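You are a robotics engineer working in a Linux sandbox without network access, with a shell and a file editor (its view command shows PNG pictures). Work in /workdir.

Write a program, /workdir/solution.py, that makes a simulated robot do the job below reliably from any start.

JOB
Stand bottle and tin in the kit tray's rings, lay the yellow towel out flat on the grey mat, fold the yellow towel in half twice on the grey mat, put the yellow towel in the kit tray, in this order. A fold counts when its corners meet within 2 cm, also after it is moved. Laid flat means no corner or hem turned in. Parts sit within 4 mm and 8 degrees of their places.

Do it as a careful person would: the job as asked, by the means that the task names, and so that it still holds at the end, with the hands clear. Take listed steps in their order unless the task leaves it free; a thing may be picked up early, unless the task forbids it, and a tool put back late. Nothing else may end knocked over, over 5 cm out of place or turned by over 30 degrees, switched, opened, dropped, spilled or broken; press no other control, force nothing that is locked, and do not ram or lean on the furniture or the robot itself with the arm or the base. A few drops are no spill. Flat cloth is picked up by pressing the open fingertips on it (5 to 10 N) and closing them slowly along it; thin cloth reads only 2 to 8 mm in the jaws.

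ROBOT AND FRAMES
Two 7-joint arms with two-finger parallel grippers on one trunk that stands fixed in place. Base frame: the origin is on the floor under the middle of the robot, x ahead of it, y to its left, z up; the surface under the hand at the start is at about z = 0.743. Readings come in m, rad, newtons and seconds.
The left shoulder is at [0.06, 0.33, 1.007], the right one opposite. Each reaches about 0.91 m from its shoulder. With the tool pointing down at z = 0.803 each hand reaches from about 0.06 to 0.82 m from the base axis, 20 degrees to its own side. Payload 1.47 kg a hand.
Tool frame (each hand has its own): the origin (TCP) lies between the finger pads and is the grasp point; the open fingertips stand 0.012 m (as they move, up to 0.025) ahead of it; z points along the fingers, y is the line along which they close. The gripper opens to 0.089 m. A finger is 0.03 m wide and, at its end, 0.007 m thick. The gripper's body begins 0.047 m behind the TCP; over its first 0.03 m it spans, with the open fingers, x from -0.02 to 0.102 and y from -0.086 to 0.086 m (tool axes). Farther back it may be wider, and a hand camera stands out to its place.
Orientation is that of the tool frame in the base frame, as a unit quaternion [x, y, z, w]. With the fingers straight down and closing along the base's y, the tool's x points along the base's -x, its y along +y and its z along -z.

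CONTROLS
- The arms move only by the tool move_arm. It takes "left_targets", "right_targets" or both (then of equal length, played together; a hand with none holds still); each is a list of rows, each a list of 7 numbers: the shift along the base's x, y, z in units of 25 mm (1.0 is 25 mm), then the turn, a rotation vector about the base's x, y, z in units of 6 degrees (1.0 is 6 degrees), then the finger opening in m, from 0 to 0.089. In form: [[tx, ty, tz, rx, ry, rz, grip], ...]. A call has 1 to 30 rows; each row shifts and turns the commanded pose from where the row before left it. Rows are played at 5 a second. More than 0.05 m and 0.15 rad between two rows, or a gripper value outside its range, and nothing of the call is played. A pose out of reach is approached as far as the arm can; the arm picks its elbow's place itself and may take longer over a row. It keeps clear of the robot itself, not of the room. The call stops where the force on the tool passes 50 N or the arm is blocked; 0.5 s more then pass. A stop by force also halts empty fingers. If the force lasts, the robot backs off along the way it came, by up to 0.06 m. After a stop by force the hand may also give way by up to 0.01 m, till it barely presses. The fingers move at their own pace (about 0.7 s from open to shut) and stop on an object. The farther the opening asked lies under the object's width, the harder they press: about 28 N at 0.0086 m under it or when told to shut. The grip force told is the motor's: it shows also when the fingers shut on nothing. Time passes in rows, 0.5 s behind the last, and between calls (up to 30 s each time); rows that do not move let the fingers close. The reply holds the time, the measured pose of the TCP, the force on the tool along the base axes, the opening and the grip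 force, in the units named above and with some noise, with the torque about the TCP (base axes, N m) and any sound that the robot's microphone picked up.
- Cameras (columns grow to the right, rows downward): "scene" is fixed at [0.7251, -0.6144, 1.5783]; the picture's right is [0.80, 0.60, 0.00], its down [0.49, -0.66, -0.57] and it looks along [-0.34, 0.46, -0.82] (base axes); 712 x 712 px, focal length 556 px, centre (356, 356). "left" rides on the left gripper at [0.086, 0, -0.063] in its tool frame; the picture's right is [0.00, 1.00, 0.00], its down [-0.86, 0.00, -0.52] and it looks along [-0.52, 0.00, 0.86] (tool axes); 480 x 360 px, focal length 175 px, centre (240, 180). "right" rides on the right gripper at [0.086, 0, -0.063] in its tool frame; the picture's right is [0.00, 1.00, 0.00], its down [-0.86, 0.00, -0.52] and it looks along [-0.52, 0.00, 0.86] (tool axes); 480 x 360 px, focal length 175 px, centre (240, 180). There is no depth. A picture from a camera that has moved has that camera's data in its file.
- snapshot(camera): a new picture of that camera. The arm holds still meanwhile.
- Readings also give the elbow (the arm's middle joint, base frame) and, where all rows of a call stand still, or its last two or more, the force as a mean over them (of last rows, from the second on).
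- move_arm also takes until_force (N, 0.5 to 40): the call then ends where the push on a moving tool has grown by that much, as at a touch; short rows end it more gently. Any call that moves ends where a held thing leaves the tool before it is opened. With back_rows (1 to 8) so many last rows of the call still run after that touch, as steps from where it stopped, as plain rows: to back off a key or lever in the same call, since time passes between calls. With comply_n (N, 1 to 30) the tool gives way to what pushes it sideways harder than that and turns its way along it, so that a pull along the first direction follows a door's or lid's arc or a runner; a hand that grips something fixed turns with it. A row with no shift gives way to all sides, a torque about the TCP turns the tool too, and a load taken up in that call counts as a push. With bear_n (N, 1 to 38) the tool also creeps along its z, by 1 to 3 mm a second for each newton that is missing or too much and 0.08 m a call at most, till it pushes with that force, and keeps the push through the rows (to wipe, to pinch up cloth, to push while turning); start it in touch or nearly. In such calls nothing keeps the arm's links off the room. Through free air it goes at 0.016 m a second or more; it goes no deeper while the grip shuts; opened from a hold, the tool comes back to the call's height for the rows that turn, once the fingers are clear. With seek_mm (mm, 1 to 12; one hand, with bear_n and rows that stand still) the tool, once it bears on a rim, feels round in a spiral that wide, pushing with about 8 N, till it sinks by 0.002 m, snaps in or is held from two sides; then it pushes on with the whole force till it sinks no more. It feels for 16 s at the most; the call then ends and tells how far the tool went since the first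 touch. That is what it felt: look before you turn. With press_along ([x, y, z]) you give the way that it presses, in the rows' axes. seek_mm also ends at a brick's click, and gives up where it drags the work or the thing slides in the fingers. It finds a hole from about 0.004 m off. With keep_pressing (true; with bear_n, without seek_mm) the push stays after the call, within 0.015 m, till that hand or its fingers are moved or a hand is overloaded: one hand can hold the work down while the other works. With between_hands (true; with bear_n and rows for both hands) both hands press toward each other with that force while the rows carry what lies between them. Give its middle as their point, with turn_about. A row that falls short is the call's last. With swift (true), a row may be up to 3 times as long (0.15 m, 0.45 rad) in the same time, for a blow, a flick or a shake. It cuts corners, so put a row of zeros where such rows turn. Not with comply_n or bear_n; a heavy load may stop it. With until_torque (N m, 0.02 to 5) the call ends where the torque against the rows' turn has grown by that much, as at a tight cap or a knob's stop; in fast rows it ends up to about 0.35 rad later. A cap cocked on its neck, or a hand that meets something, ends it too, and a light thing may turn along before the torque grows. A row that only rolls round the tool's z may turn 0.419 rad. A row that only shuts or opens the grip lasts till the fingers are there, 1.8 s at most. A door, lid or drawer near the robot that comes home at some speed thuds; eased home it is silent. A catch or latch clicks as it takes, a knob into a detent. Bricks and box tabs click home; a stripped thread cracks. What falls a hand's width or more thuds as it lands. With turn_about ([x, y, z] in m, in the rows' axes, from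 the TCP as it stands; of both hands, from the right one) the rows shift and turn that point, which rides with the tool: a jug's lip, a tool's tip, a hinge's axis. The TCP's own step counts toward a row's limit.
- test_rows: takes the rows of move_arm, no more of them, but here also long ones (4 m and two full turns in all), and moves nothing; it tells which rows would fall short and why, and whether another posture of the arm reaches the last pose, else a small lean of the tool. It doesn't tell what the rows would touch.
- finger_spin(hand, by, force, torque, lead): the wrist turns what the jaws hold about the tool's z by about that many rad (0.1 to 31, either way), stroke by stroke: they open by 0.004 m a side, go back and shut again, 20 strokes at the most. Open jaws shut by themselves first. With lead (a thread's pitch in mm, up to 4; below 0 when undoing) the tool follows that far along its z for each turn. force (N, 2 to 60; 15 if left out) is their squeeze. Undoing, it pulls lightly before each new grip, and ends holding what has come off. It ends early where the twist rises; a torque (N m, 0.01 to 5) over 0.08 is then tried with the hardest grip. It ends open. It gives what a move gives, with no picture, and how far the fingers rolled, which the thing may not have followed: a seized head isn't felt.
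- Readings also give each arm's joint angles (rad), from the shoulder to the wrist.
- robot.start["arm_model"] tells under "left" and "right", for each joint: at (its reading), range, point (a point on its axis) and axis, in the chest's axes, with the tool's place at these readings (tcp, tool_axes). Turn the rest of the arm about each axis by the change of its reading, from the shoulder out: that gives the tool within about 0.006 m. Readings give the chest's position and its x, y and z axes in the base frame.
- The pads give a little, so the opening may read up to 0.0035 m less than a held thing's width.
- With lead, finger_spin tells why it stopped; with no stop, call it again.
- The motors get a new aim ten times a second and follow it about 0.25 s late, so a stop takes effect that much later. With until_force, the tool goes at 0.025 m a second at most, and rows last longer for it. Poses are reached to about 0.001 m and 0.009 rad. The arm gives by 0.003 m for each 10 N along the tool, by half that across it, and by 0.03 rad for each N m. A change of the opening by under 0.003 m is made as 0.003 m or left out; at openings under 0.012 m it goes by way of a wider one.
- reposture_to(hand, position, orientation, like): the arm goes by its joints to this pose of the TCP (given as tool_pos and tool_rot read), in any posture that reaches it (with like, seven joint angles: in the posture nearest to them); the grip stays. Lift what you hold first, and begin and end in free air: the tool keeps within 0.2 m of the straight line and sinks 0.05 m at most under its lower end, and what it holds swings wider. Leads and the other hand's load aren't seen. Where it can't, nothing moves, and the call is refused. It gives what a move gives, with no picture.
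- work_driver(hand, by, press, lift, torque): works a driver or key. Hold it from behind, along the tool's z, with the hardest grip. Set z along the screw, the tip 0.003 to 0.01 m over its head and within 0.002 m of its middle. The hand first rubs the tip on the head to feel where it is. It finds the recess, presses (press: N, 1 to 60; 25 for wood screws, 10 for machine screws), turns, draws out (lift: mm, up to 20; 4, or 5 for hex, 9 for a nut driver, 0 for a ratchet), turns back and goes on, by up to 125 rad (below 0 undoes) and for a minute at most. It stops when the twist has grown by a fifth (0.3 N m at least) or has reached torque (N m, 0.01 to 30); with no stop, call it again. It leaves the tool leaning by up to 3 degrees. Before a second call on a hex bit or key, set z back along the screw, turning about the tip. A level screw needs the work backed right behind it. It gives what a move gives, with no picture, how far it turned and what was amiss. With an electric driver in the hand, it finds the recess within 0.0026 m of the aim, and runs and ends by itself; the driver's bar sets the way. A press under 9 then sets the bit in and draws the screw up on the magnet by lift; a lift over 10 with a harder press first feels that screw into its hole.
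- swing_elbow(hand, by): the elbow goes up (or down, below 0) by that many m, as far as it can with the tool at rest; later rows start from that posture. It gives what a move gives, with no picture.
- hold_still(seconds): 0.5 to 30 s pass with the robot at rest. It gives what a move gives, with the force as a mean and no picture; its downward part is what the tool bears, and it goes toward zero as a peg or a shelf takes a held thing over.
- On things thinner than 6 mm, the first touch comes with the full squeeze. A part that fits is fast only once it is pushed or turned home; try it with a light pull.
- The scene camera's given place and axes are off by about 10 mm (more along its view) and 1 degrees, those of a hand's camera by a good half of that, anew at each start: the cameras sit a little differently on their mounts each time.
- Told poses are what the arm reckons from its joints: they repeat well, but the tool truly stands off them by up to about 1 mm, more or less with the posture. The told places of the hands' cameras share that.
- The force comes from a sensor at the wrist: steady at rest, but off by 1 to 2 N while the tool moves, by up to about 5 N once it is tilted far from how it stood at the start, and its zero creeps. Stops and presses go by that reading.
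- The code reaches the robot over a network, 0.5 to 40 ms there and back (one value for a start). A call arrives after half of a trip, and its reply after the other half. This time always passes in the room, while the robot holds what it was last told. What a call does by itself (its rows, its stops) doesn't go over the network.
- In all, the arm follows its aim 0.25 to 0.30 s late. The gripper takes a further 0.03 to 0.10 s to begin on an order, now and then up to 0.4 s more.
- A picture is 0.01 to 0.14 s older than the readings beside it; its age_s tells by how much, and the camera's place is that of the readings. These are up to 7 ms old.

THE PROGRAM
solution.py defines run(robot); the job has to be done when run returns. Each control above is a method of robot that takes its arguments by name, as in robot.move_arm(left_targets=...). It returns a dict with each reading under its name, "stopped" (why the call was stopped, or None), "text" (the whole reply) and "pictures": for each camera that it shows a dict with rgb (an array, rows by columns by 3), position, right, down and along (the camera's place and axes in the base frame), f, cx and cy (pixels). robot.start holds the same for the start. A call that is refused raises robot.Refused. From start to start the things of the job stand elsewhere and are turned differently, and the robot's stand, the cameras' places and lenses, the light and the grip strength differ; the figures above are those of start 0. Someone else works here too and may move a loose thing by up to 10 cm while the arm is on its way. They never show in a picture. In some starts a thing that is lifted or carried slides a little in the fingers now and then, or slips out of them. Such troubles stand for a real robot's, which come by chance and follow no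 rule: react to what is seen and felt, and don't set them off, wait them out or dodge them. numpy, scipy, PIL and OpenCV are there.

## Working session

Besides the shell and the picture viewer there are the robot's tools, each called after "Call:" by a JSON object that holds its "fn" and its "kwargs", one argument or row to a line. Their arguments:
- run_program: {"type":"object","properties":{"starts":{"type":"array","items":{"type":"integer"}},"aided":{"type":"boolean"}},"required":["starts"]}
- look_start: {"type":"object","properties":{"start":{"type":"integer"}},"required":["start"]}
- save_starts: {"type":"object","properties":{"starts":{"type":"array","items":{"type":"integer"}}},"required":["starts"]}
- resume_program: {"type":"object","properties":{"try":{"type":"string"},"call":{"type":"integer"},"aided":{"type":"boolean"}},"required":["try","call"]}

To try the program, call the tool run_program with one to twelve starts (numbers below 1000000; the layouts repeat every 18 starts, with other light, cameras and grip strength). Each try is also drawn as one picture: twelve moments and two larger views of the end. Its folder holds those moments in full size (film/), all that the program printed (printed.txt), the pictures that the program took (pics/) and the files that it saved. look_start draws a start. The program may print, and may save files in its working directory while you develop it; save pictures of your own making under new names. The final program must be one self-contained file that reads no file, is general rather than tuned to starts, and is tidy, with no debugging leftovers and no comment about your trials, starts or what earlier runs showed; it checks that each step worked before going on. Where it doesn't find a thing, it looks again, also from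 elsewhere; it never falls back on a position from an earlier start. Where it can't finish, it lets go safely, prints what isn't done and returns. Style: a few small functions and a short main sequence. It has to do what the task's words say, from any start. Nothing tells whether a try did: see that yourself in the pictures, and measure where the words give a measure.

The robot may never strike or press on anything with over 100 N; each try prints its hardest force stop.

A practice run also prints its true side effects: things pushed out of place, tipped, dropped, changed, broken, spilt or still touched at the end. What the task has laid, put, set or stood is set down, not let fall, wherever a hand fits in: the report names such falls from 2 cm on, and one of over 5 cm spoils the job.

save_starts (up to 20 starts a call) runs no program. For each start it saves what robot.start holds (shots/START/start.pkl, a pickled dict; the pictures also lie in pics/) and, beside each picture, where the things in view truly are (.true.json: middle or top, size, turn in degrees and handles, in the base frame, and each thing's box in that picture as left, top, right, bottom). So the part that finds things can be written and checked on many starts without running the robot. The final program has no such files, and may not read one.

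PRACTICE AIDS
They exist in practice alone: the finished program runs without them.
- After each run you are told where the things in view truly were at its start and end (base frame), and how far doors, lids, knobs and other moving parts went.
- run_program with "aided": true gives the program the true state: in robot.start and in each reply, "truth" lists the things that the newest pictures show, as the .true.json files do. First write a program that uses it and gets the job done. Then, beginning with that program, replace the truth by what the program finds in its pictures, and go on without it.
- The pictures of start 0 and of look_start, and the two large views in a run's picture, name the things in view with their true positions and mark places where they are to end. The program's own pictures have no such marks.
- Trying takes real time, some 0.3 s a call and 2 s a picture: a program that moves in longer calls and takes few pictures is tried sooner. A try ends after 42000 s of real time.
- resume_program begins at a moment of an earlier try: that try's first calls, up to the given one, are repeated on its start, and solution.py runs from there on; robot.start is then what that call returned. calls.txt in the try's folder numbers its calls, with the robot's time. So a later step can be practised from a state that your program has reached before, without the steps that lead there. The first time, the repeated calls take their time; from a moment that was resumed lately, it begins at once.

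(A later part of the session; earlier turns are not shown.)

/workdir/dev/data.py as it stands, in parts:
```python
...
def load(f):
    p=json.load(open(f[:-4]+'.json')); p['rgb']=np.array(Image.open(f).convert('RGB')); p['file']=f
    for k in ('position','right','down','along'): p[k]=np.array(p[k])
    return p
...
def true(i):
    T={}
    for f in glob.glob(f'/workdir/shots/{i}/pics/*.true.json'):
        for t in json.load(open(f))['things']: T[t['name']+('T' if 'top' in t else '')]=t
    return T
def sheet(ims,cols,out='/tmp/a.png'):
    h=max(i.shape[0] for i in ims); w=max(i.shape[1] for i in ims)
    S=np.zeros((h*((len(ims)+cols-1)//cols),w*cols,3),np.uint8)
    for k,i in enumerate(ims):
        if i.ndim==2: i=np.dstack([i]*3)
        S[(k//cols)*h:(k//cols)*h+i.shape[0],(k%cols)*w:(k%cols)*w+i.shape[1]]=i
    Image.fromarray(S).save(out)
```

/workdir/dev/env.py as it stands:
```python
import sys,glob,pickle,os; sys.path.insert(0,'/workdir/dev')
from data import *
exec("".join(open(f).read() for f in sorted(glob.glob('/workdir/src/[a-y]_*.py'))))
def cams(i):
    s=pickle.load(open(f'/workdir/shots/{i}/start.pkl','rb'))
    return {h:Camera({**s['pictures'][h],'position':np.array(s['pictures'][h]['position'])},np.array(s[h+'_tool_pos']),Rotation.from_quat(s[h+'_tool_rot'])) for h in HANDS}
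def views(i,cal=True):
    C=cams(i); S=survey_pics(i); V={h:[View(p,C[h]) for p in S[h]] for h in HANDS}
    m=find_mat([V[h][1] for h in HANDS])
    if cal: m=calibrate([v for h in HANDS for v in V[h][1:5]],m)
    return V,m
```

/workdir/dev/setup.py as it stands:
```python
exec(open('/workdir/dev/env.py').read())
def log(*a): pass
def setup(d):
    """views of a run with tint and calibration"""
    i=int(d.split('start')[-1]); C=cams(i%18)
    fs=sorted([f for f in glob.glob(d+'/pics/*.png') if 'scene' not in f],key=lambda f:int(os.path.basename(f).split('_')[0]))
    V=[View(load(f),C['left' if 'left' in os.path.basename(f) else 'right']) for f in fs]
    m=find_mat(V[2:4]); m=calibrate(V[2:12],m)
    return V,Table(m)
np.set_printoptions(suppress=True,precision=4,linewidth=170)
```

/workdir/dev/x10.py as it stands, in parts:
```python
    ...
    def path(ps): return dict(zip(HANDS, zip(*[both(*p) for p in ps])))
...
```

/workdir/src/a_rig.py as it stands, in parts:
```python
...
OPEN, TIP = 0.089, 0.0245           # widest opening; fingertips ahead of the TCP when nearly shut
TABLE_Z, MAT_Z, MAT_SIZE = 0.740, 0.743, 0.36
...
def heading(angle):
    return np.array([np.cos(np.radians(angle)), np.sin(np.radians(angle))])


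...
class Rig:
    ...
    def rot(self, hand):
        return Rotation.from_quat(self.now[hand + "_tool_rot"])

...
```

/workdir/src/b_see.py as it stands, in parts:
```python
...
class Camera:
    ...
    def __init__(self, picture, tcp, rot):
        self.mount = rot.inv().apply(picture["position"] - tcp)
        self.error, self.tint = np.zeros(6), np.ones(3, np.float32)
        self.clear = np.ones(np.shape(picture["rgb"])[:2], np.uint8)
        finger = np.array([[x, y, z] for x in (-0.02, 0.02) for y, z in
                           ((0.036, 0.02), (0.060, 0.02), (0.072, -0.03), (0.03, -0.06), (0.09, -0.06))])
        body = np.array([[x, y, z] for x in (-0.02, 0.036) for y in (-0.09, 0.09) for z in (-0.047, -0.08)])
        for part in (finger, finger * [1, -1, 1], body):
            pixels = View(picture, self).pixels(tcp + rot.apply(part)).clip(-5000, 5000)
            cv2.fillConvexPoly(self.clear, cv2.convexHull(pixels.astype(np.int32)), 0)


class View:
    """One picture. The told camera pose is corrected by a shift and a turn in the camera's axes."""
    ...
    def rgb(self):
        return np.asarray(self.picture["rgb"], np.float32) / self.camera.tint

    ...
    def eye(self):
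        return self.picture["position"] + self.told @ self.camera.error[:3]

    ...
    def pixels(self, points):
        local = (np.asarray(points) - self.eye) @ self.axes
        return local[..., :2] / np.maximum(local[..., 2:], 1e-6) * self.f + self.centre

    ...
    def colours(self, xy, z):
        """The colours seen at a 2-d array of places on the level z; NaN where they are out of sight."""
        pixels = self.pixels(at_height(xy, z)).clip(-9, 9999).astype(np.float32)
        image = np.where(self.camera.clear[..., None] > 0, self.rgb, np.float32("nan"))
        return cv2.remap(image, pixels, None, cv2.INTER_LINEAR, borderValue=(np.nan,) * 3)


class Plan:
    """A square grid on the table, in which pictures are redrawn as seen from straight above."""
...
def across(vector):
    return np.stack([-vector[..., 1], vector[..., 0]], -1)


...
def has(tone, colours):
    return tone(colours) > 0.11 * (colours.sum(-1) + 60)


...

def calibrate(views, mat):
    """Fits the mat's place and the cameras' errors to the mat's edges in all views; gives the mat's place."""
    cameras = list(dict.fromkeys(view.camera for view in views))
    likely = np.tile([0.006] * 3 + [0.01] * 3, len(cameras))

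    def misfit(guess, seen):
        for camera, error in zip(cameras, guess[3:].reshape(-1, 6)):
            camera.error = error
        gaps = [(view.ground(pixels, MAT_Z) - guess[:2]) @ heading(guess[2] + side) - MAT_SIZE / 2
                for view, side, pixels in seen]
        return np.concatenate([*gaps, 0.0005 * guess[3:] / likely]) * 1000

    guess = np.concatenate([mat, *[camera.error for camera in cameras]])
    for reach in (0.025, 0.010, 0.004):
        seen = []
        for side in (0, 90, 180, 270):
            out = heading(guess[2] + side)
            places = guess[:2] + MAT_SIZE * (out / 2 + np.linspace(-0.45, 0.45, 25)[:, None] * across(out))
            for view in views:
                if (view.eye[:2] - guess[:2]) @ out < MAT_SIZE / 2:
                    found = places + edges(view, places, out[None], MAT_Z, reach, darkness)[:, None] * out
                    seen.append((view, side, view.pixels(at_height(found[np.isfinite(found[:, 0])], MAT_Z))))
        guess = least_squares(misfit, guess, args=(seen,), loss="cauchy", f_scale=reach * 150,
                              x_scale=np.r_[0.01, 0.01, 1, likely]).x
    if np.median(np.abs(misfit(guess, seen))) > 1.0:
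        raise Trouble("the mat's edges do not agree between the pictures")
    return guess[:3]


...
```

View /tmp/a.png

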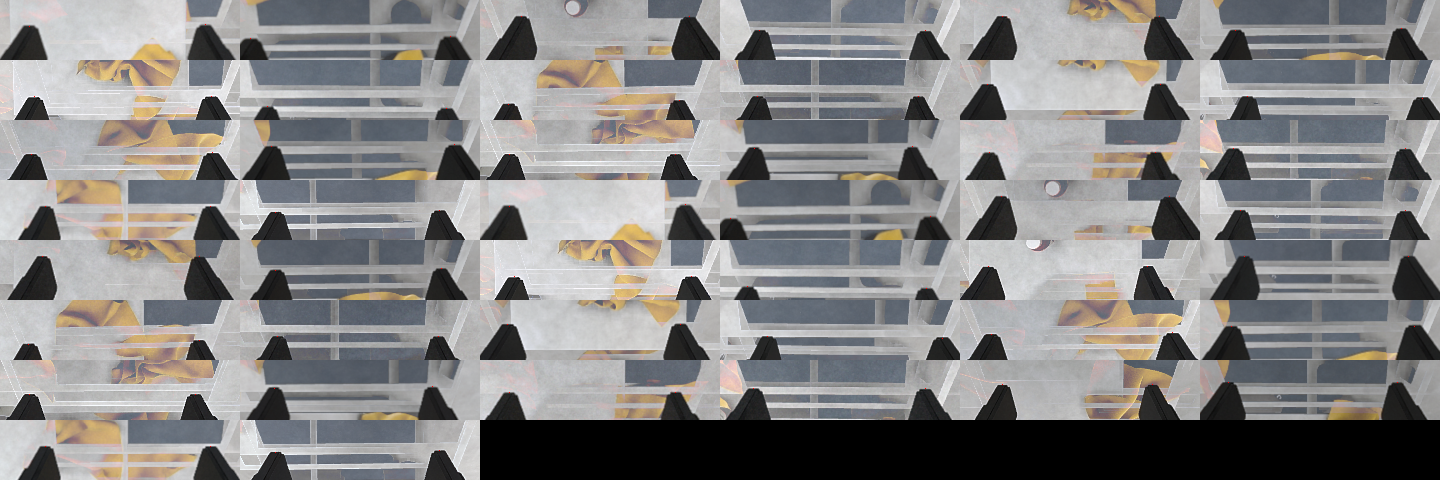

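```bash
cd /workdir && python3 - <<'EOF'
p='src/b_see.py'; s=open(p).read()
s=s.replace('''        self.clear = np.ones(np.shape(picture["rgb"])[:2], np.uint8)
''','''        self.clear = np.ones(np.shape(picture["rgb"])[:2], np.uint8)
        self.view, self.finger_ends = View(picture, self), tcp + rot.apply([[0.0125, y, 0.012] for y in (-0.0504, 0.0504)])
''')
s=s.replace("pixels = View(picture, self).pixels(tcp","pixels = self.view.pixels(tcp")
s=s.replace('''def calibrate(views, mat):
    """Fits the mat's place and the cameras' errors to the mat's edges in all views; gives the mat's place."""
    cameras = list(dict.fromkeys(view.camera for view in views))
    likely = np.tile([0.006] * 3 + [0.01] * 3, len(cameras))
''','''def find_finger_ends(camera, views):
    """The pixels at the ends of the two open fingers, which are dark in all of the camera's pictures."""
    light, ends = np.max([view.rgb.mean(-1) for view in views if view.camera is camera], 0), []
    for left, top in camera.view.pixels(camera.finger_ends).astype(int) - 40:
        window = light[top:top + 90, left:left + 80]
        dark = window < (np.percentile(window[-10:], 10) + np.median(window[:10])) / 2
        parts = ndimage.label(ndimage.binary_opening(dark))[0]
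        rows, columns = np.nonzero(parts == np.bincount(parts[-1], minlength=2)[1:].argmax() + 1)
        ends.append([left + columns[rows < rows[3] + 5].mean(), top + rows[3] - 0.5])
    return np.array(ends)


def calibrate(views, mat):
    """Fits the mat's place and the cameras' errors to the mat's edges and the fingers' ends; gives the mat's place."""
    cameras = list(dict.fromkeys(view.camera for view in views))
    ends = [find_finger_ends(camera, views) for camera in cameras]
    likely = np.tile([0.006] * 3 + [0.01] * 3, len(cameras))
''')
s=s.replace('''        return np.concatenate([*gaps, 0.0005 * guess[3:] / likely]) * 1000
''','''        misses = [camera.view.pixels(camera.finger_ends) - pixels for camera, pixels in zip(cameras, ends)]
        return np.concatenate([*gaps, 0.0003 * np.repeat(misses, 60), 0.0005 * guess[3:] / likely]) * 1000
''')
open(p,'w').write(s)
EOF
cat > /tmp/m2.py <<'EOF'
exec(open('/workdir/dev/setup.py').read())
ims=[]
for s in (0,3,9,8,4):
    d=f'/workdir/runs/071_start{s}'; V,T=setup(d)
    print(s,T.middle,T.turn)
    for hand,sg in (('left',1),('right',-1)):
        P=[v for v in V[12:] if hand in v.picture['file'] and v.picture['along'][0]*sg>0.1 and v.picture['position'][2]<0.92 and abs(v.picture['right'][1])>0.9][-2:]
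        if hand=='right': P=[v for v in V[12:] if hand in v.picture['file'] and v.picture['along'][0]<0 and v.picture['position'][2]<0.92 and abs(v.picture['right'][1])>0.9 and v.picture['position'][1]>T.middle[1]-.1 and int(os.path.basename(v.picture['file'])[:3])>k0][:2]
        else: k0=int(os.path.basename(P[0].picture['file'])[:3])
        v=P[1]
        A=v.told; Rt=Rotation.from_matrix(A@np.linalg.inv(np.array([[0,1,0],[-.857,0,-.515],[-.515,0,.857]]).T))
        tcp=v.picture['position']-Rt.apply(v.camera.mount); corner=tcp+Rt.apply([.015,0,TIP])
        print(hand,(v.camera.error*1000).round(1),(v.camera.view.pixels(v.camera.finger_ends)-find_finger_ends(v.camera,V[2:12])).round(1).ravel())
        pl=Plan(corner[:2],0.1,0.00025); im=np.nan_to_num(v.colours(pl.xy,MAT_Z+.002))[::-1,::-1].clip(0,255).astype(np.uint8).copy()
        cv2.line(im,(0,200),(140,200),(255,0,255)); cv2.line(im,(260,200),(400,200),(255,0,255)); ims.append(im[120:280])
sheet(ims,4)
EOF
python3 /tmp/m2.py 2>&1 | grep -v Warn
```

```text
0 [ 0.3953 -0.0948] 0.016580447873212677
left [1.  4.3 1.8 0.7 3.7 1.7] [ 0.1 -0.1 -0.6  0. ]
right [ 4.2  0.  12.5  4.2  1.9 12.5] [ 0.6 -0.2 -1.6 -0.9]
3 [ 0.595  -0.1435] 0.11838736445152397
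left [ 3.8  3.5  0.3 -9.  -3.1  0.1] [ 0.3  0.3 -0.2 -0.1]
right [-9.1 -3.2  1.5  0.2 -2.  -3.4] [-0.4 -0.  -0.3  0.3]
9 [0.4947 0.0562] 0.06126830214048399
left [-4.2  2.3 -4.9  4.2 -5.1 -1.4] [ 0.7  0.5 -0.3 -0.2]
right [ 1.5  0.1 -4.8  7.5 -2.2 11.8] [-0.4  0.8  0.  -0.2]
8 [ 0.4451 -0.0459] -0.11986798325780885
left [  1.    1.  -15.8   1.6   5.6   1.4] [-2.1  0.   0.3 -0.2]
right [ 5.2  5.1 -1.8  0.2 -2.3  0.6] [ 0.2  0.4  0.1 -0.3]
4 [ 0.5443 -0.0438] -0.09052996537303208
left [-0.8  1.3  5.6  7.2 -1.8  3.1] [-0.4 -0.2  0.2  0.4]
right [-2.2  4.2  5.6 -0.4 -1.  10.7] [ 0.6 -0.1 -1.1  0. ]
```

View /tmp/a.png

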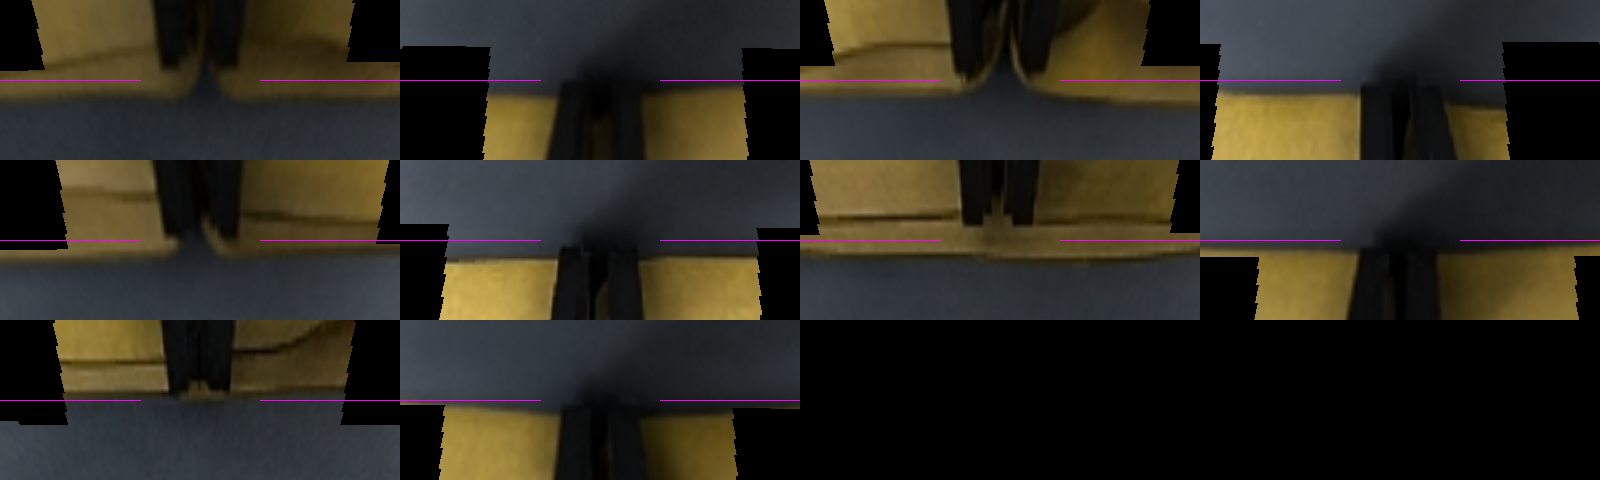

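```bash
cd /workdir
cat > /tmp/m.py <<'EOF'
exec(open('/workdir/dev/setup.py').read())
ims=[]
for d,spots in (('071_start9',[(.468,-.188),(.586,.086)]),('071_start1',[(.382,-.21)]),('071_start6',[(.57,-.105)]),('071_start14',[(.55,.225),(.49,-.065)])):
    V,T=setup('/workdir/runs/'+d)
    for sp in spots:
        P=[v for v in V[12:] if np.linalg.norm(v.eye[:2]-sp)<.03 and abs(v.eye[2]-1.0)<.01][:2]
        for v in P[-1:]:
            u,r=v.pixels([*sp,.77]).astype(int); im=cv2.resize(v.rgb[max(r-55,0):r+55,u-55:u+55].clip(0,255).astype(np.uint8),None,fx=3,fy=3,interpolation=cv2.INTER_CUBIC); ims.append(im)
            print(d,v.picture['file'][-14:],[np.round(cv2.minAreaRect(np.float32(p))[1],3) for p in Plan(v.eye[:2],0.8,0.001).parts(ndimage.binary_closing(has(blueness,v.colours(Plan(v.eye[:2],0.8,0.001).xy,.782)),iterations=2)) if len(p)>300])
sheet(ims,6)
EOF
python3 /tmp/m.py 2>&1 | grep -v Warn; python3 - <<'EOF'
import json,glob
for t in json.load(open(glob.glob('/workdir/shots/0/pics/*scene*.true.json')[0]))['things']: print({k:v for k,v in t.items() if k not in('box',)})
EOF
sed '/===== spread/,$d' runs/071_start1/log.txt | tail -32 | cut -c1-150; grep -n "" runs/071_start1/calls.txt | sed -n '232,252p' | cut -c1-200
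```

```text
071_start9 /231_right.png [array([0.054, 0.045]), array([0.05 , 0.026])]
071_start9 /149_right.png [array([0.056, 0.056]), array([0.087, 0.011]), array([0.014, 0.039])]
071_start1 /247_right.png [array([0.044, 0.014])]
071_start6 /067_right.png [array([0.181, 0.039]), array([0.042, 0.012]), array([0.015, 0.032])]
071_start14 s/080_left.png [array([0.053, 0.029]), array([0.04 , 0.012])]
071_start14 /147_right.png [array([0.19 , 0.042]), array([0.011, 0.042])]
{'name': 'polish bottle', 'centre': [0.681, 0.111, 0.801], 'size': [0.044, 0.044, 0.122], 'yaw': -45.0, 'tilt': 0, 'foot_top_z': [0.74, 0.862]}
{'name': 'wax tin', 'centre': [0.585, 0.234, 0.76], 'size': [0.055, 0.055, 0.04], 'yaw': -76.0, 'tilt': 0, 'foot_top_z': [0.74, 0.78]}
{'name': 'yellow towel', 'centre': [0.304, 0.205, 0.758], 'corners': [[0.215, 0.309, 0.759], [0.276, 0.049, 0.744], [0.428, 0.167, 0.741], [0.303, 0.287, 0.751]], 'top_z': 0.809, 'own_corners': [[0.215, 0.309, 0.759], [0.288, 0.253, 0.741], [0.276, 0.049, 0.744], [0.428, 0.167, 0.741]], 'lies_open': 0.32}
{'name': 'grey mat', 'top': [0.395, -0.095, 0.743], 'size': [0.36, 0.36], 'yaw': -90.0}
{'name': 'kit tray', 'top': [0.348, -0.413, 0.744], 'size': [0.219, 0.219], 'yaw': -90.0}
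{'name': 'kit tray', 'centre': [0.381, -0.413, 0.757], 'size': [0.225, 0.29, 0.035], 'yaw': -90.0, 'tilt': 0, 'foot_top_z': [0.74, 0.775]}
  carried True [true [.46 -.407] .788 1]
ring [.5432 -.4076] .4833
  slid 12 3903
  carried True [true [.544 -.407] .789 0]
  lowered [-.002 .0001 .0297]
  sought time_s: 214.3 left_tool_pos: [0.4498, 0.4996, 1.0493] left_tool_rot: [1.0, 0.001, -0.003, -0.002] left_wrist_force: [0.1, -0.4, -0.1] left_me
located bottle right [.5412 -.4017] None [true [.542 -.402] .744 0]
tray [.3963 -.3606 .] [[.396 -.36 .744] -89.0]
located bottle right [.5408 -.4019] None [true [.542 -.402] .744 0]
  gripped .0428 [true [.542 -.402] .744 0]
  carried True [true [.367 -.075] .79 0]
  lowered [-.0004 -.0006 -.0007]
located bottle right [.3654 -.0754] None [true [.366 -.075] .743 0]
  gripped .0424 [true [.366 -.075] .743 0]
   !! stop 266.2 stopped in row 8 (right hand): the held thing left the tool; the commanded pose is now the measured one
  carried False [true [.382 -.2] .738 77]
tray [.3961 -.36 .] [[.396 -.36 .744] -89.0]
located bottle right [.3827 -.2247] [[.3806 -.2082] [.0313 -.9995]] [true [.382 -.2] .738 77]
located bottle right [.3876 -.2243] [[.3846 -.2077] [.1292 -.9916]] [true [.385 -.2] .738 77]
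located bottle right [.3939 -.2234] [[.389 -.2063] [.2342 -.9722]] [true [.389 -.199] .738 77]
located bottle right [.4013 -.2213] [[.3945 -.2049] [.3454 -.9384]] [true [.393 -.198] .738 78]
located bottle right [.406 -.2199] [[.3979 -.2039] [.4137 -.9104]] [true [.396 -.197] .738 78]
located bottle right [.4108 -.2183] [[.4016 -.203] [.4776 -.8786]] [true [.399 -.196] .738 78]
located bottle right [.4329 -.2102] [[.4219 -.197] [.6566 -.7543]] [true [.415 -.188] .735 90]
located bottle right [.4382 -.2068] [[.426 -.1933] [.6595 -.7517]] [true [.419 -.185] .734 90]
TROUBLE solution.py", line 651, in stand_in_rings
    ring = insert(rig, table, thing, fetch(rig, table, thing, places[thing], spots[thing]))
                                     ~~~~~^^^^^^^^^^^^^^^^^^^^^^^^^^^^^^^^^^^^^^^^^^^^^^^^
  File "solution.py", line 602, in fetch
    raise Trouble(f"the {thing.name} could not be brought to the mat")
<run_path>.Trouble: the bottle could not be brought to the mat

232:232 305.3 s move_arm
233:233 308.4 s move_arm
234:234 309.3 s move_arm
235:235 310.7 s move_arm
236:236 315.0 s reposture_to
237:237 315.7 s move_arm
238:238 315.8 s snapshot
239:239 316.9 s reposture_to
240:240 317.7 s move_arm
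241:241 317.7 s snapshot
242:242 317.9 s snapshot
243:243 319.5 s reposture_to
244:244 320.5 s move_arm
245:245 327.1 s move_arm
246:246 329.8 s move_arm
247:247 330.8 s move_arm
248:248 332.5 s move_arm
249:249 336.7 s reposture_to
250:250 337.5 s move_arm
251:251 337.5 s snapshot
252:252 338.7 s reposture_to
```

View /tmp/a.png

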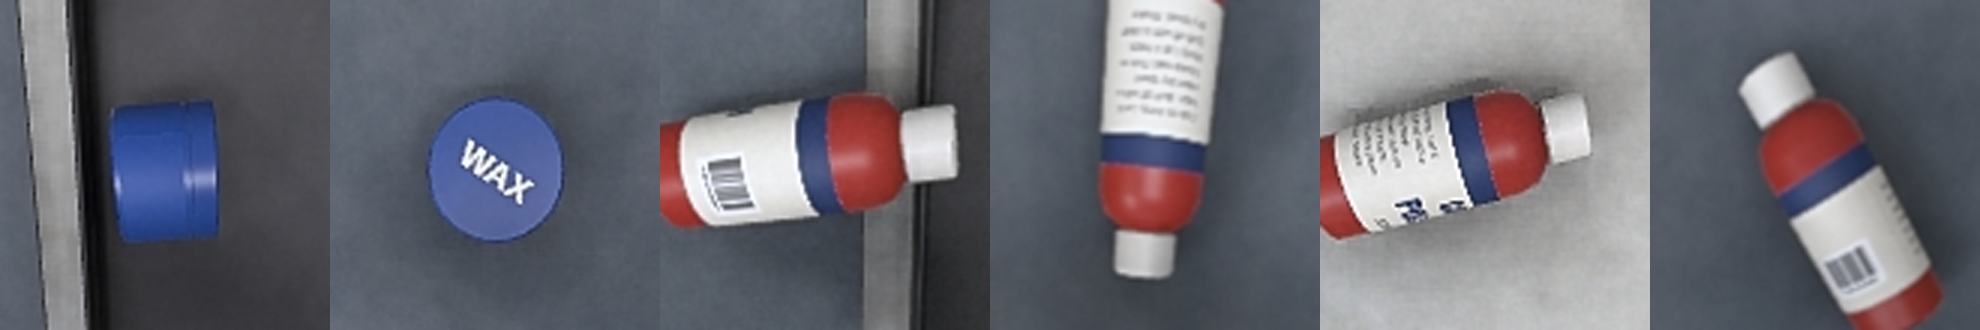

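```bash
cd /workdir && python3 - <<'EOF'
import pickle,numpy as np
s=pickle.load(open('shots/0/start.pkl','rb'))
m=s['arm_model']['right']
print(type(m), m.keys() if isinstance(m,dict) else '')
for j in m['joints']: print({k:np.round(v,3).tolist() for k,v in j.items()})
print(m['tcp'])
EOF
cat > /tmp/m.py <<'EOF'
exec(open('/workdir/dev/setup.py').read())
V,T=setup('/workdir/runs/071_start9')
for n in ('231','149'):
    v=[v for v in V if os.path.basename(v.picture['file']).startswith(n)][0]
    pl=Plan(v.eye[:2],0.12,0.001); c=v.colours(pl.xy,.782); m=has(blueness,c); f=ndimage.binary_fill_holes(m)
    part=pl.parts(ndimage.binary_opening(f,iterations=3))[0]; cen,size,ang=cv2.minAreaRect(np.float32(part)); print(cen,size,ang,len(part)/np.prod(size)/1e6,(f&~m).sum())
    way=heading(ang+90*(size[1]<size[0]))
    g=np.array(cen)+np.arange(-.018,.0181,.001)[:,None,None]*way+np.arange(-.018,.0181,.001)[None,:,None]*across(way)
    p=np.median(v.colours(g,.795).sum(-1),1); print(way,p.round(0)); print((ndimage.grey_closing(p,7)-p).round(0))
EOF
python3 /tmp/m.py
```

```text
<class 'dict'> dict_keys(['at', 'range', 'point', 'axis', 'slides', 'tcp', 'tool_axes'])
(0.4657812714576721, -0.18644611537456512) (0.05398258566856384, 0.04539329186081886) 2.8623671531677246 0.9622733090759467 0
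[-0.0499  0.9988] [273. 274. 275. 276. 275. 274. 277. 270. 257. 275. 276. 295. 298. 297. 299. 299. 297. 297. 298. 301. 303. 302. 302. 303. 306. 305. 304. 302. 301. 302. 306. 308. 306.
 304. 306. 296. 285.]
[ 3.  2.  1.  0.  1.  2.  0.  7. 20.  2.  1.  0.  0.  1.  0.  0.  2.  2.  1.  0.  0.  1.  1.  0.  0.  1.  1.  3.  4.  3.  0.  0.  0.  2.  0. 10. 21.]
(0.5837851166725159, 0.0873236358165741) (0.0560000017285347, 0.0559999942779541) 90.0 0.8144133233841381 248
[-1.  0.] [326. 327. 328. 328. 329. 328. 330. 331. 332. 335. 338. 339. 345. 350. 352. 354. 354. 351. 353. 352. 350. 351. 353. 355. 355. 353. 354. 351. 352. 351. 351. 351. 352.
 351. 349. 347. 345.]
[3. 1. 0. 0. 0. 1. 0. 0. 0. 0. 0. 0. 0. 0. 0. 0. 0. 3. 1. 2. 3. 3. 1. 0. 0. 0. 0. 1. 0. 1. 1. 1. 0. 0. 2. 5. 6.]Traceback (most recent call last):
  File "<stdin>", line 5, in <module>
KeyError: 'joints'
```

```bash
cd /workdir && python3 - <<'EOF'
import pickle,numpy as np
s=pickle.load(open('shots/0/start.pkl','rb'))
m=s['arm_model']['right']
for k in ('at','range','point','axis'): print(k,np.round(m[k],3).tolist())
print(m['tcp'])
EOF
```

```text
at [1.436, -0.448, -0.868, 2.13, -0.349, 1.33, -2.438]
range [[-3.054, 3.054], [-2.025, 2.059], [-3.054, 3.054], [-0.052, 3.159], [-3.054, 3.054], [-1.658, 3.107], [-3.054, 3.054]]
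point [[0.06, -0.33, 0.0], [0.06, -0.33, 0.0], [0.043, -0.456, 0.264], [0.087, -0.431, 0.279], [0.37, -0.224, 0.267], [0.37, -0.224, 0.267], [0.428, -0.175, 0.17]]
axis [[0.0, 0.0, 1.0], [-0.991, 0.135, 0.0], [-0.058, -0.43, 0.901], [-0.548, 0.769, 0.331], [0.739, 0.63, -0.241], [-0.649, 0.761, -0.001], [-0.001, -0.002, -1.0]]
[0.4277, -0.1753, 0.0201]
```

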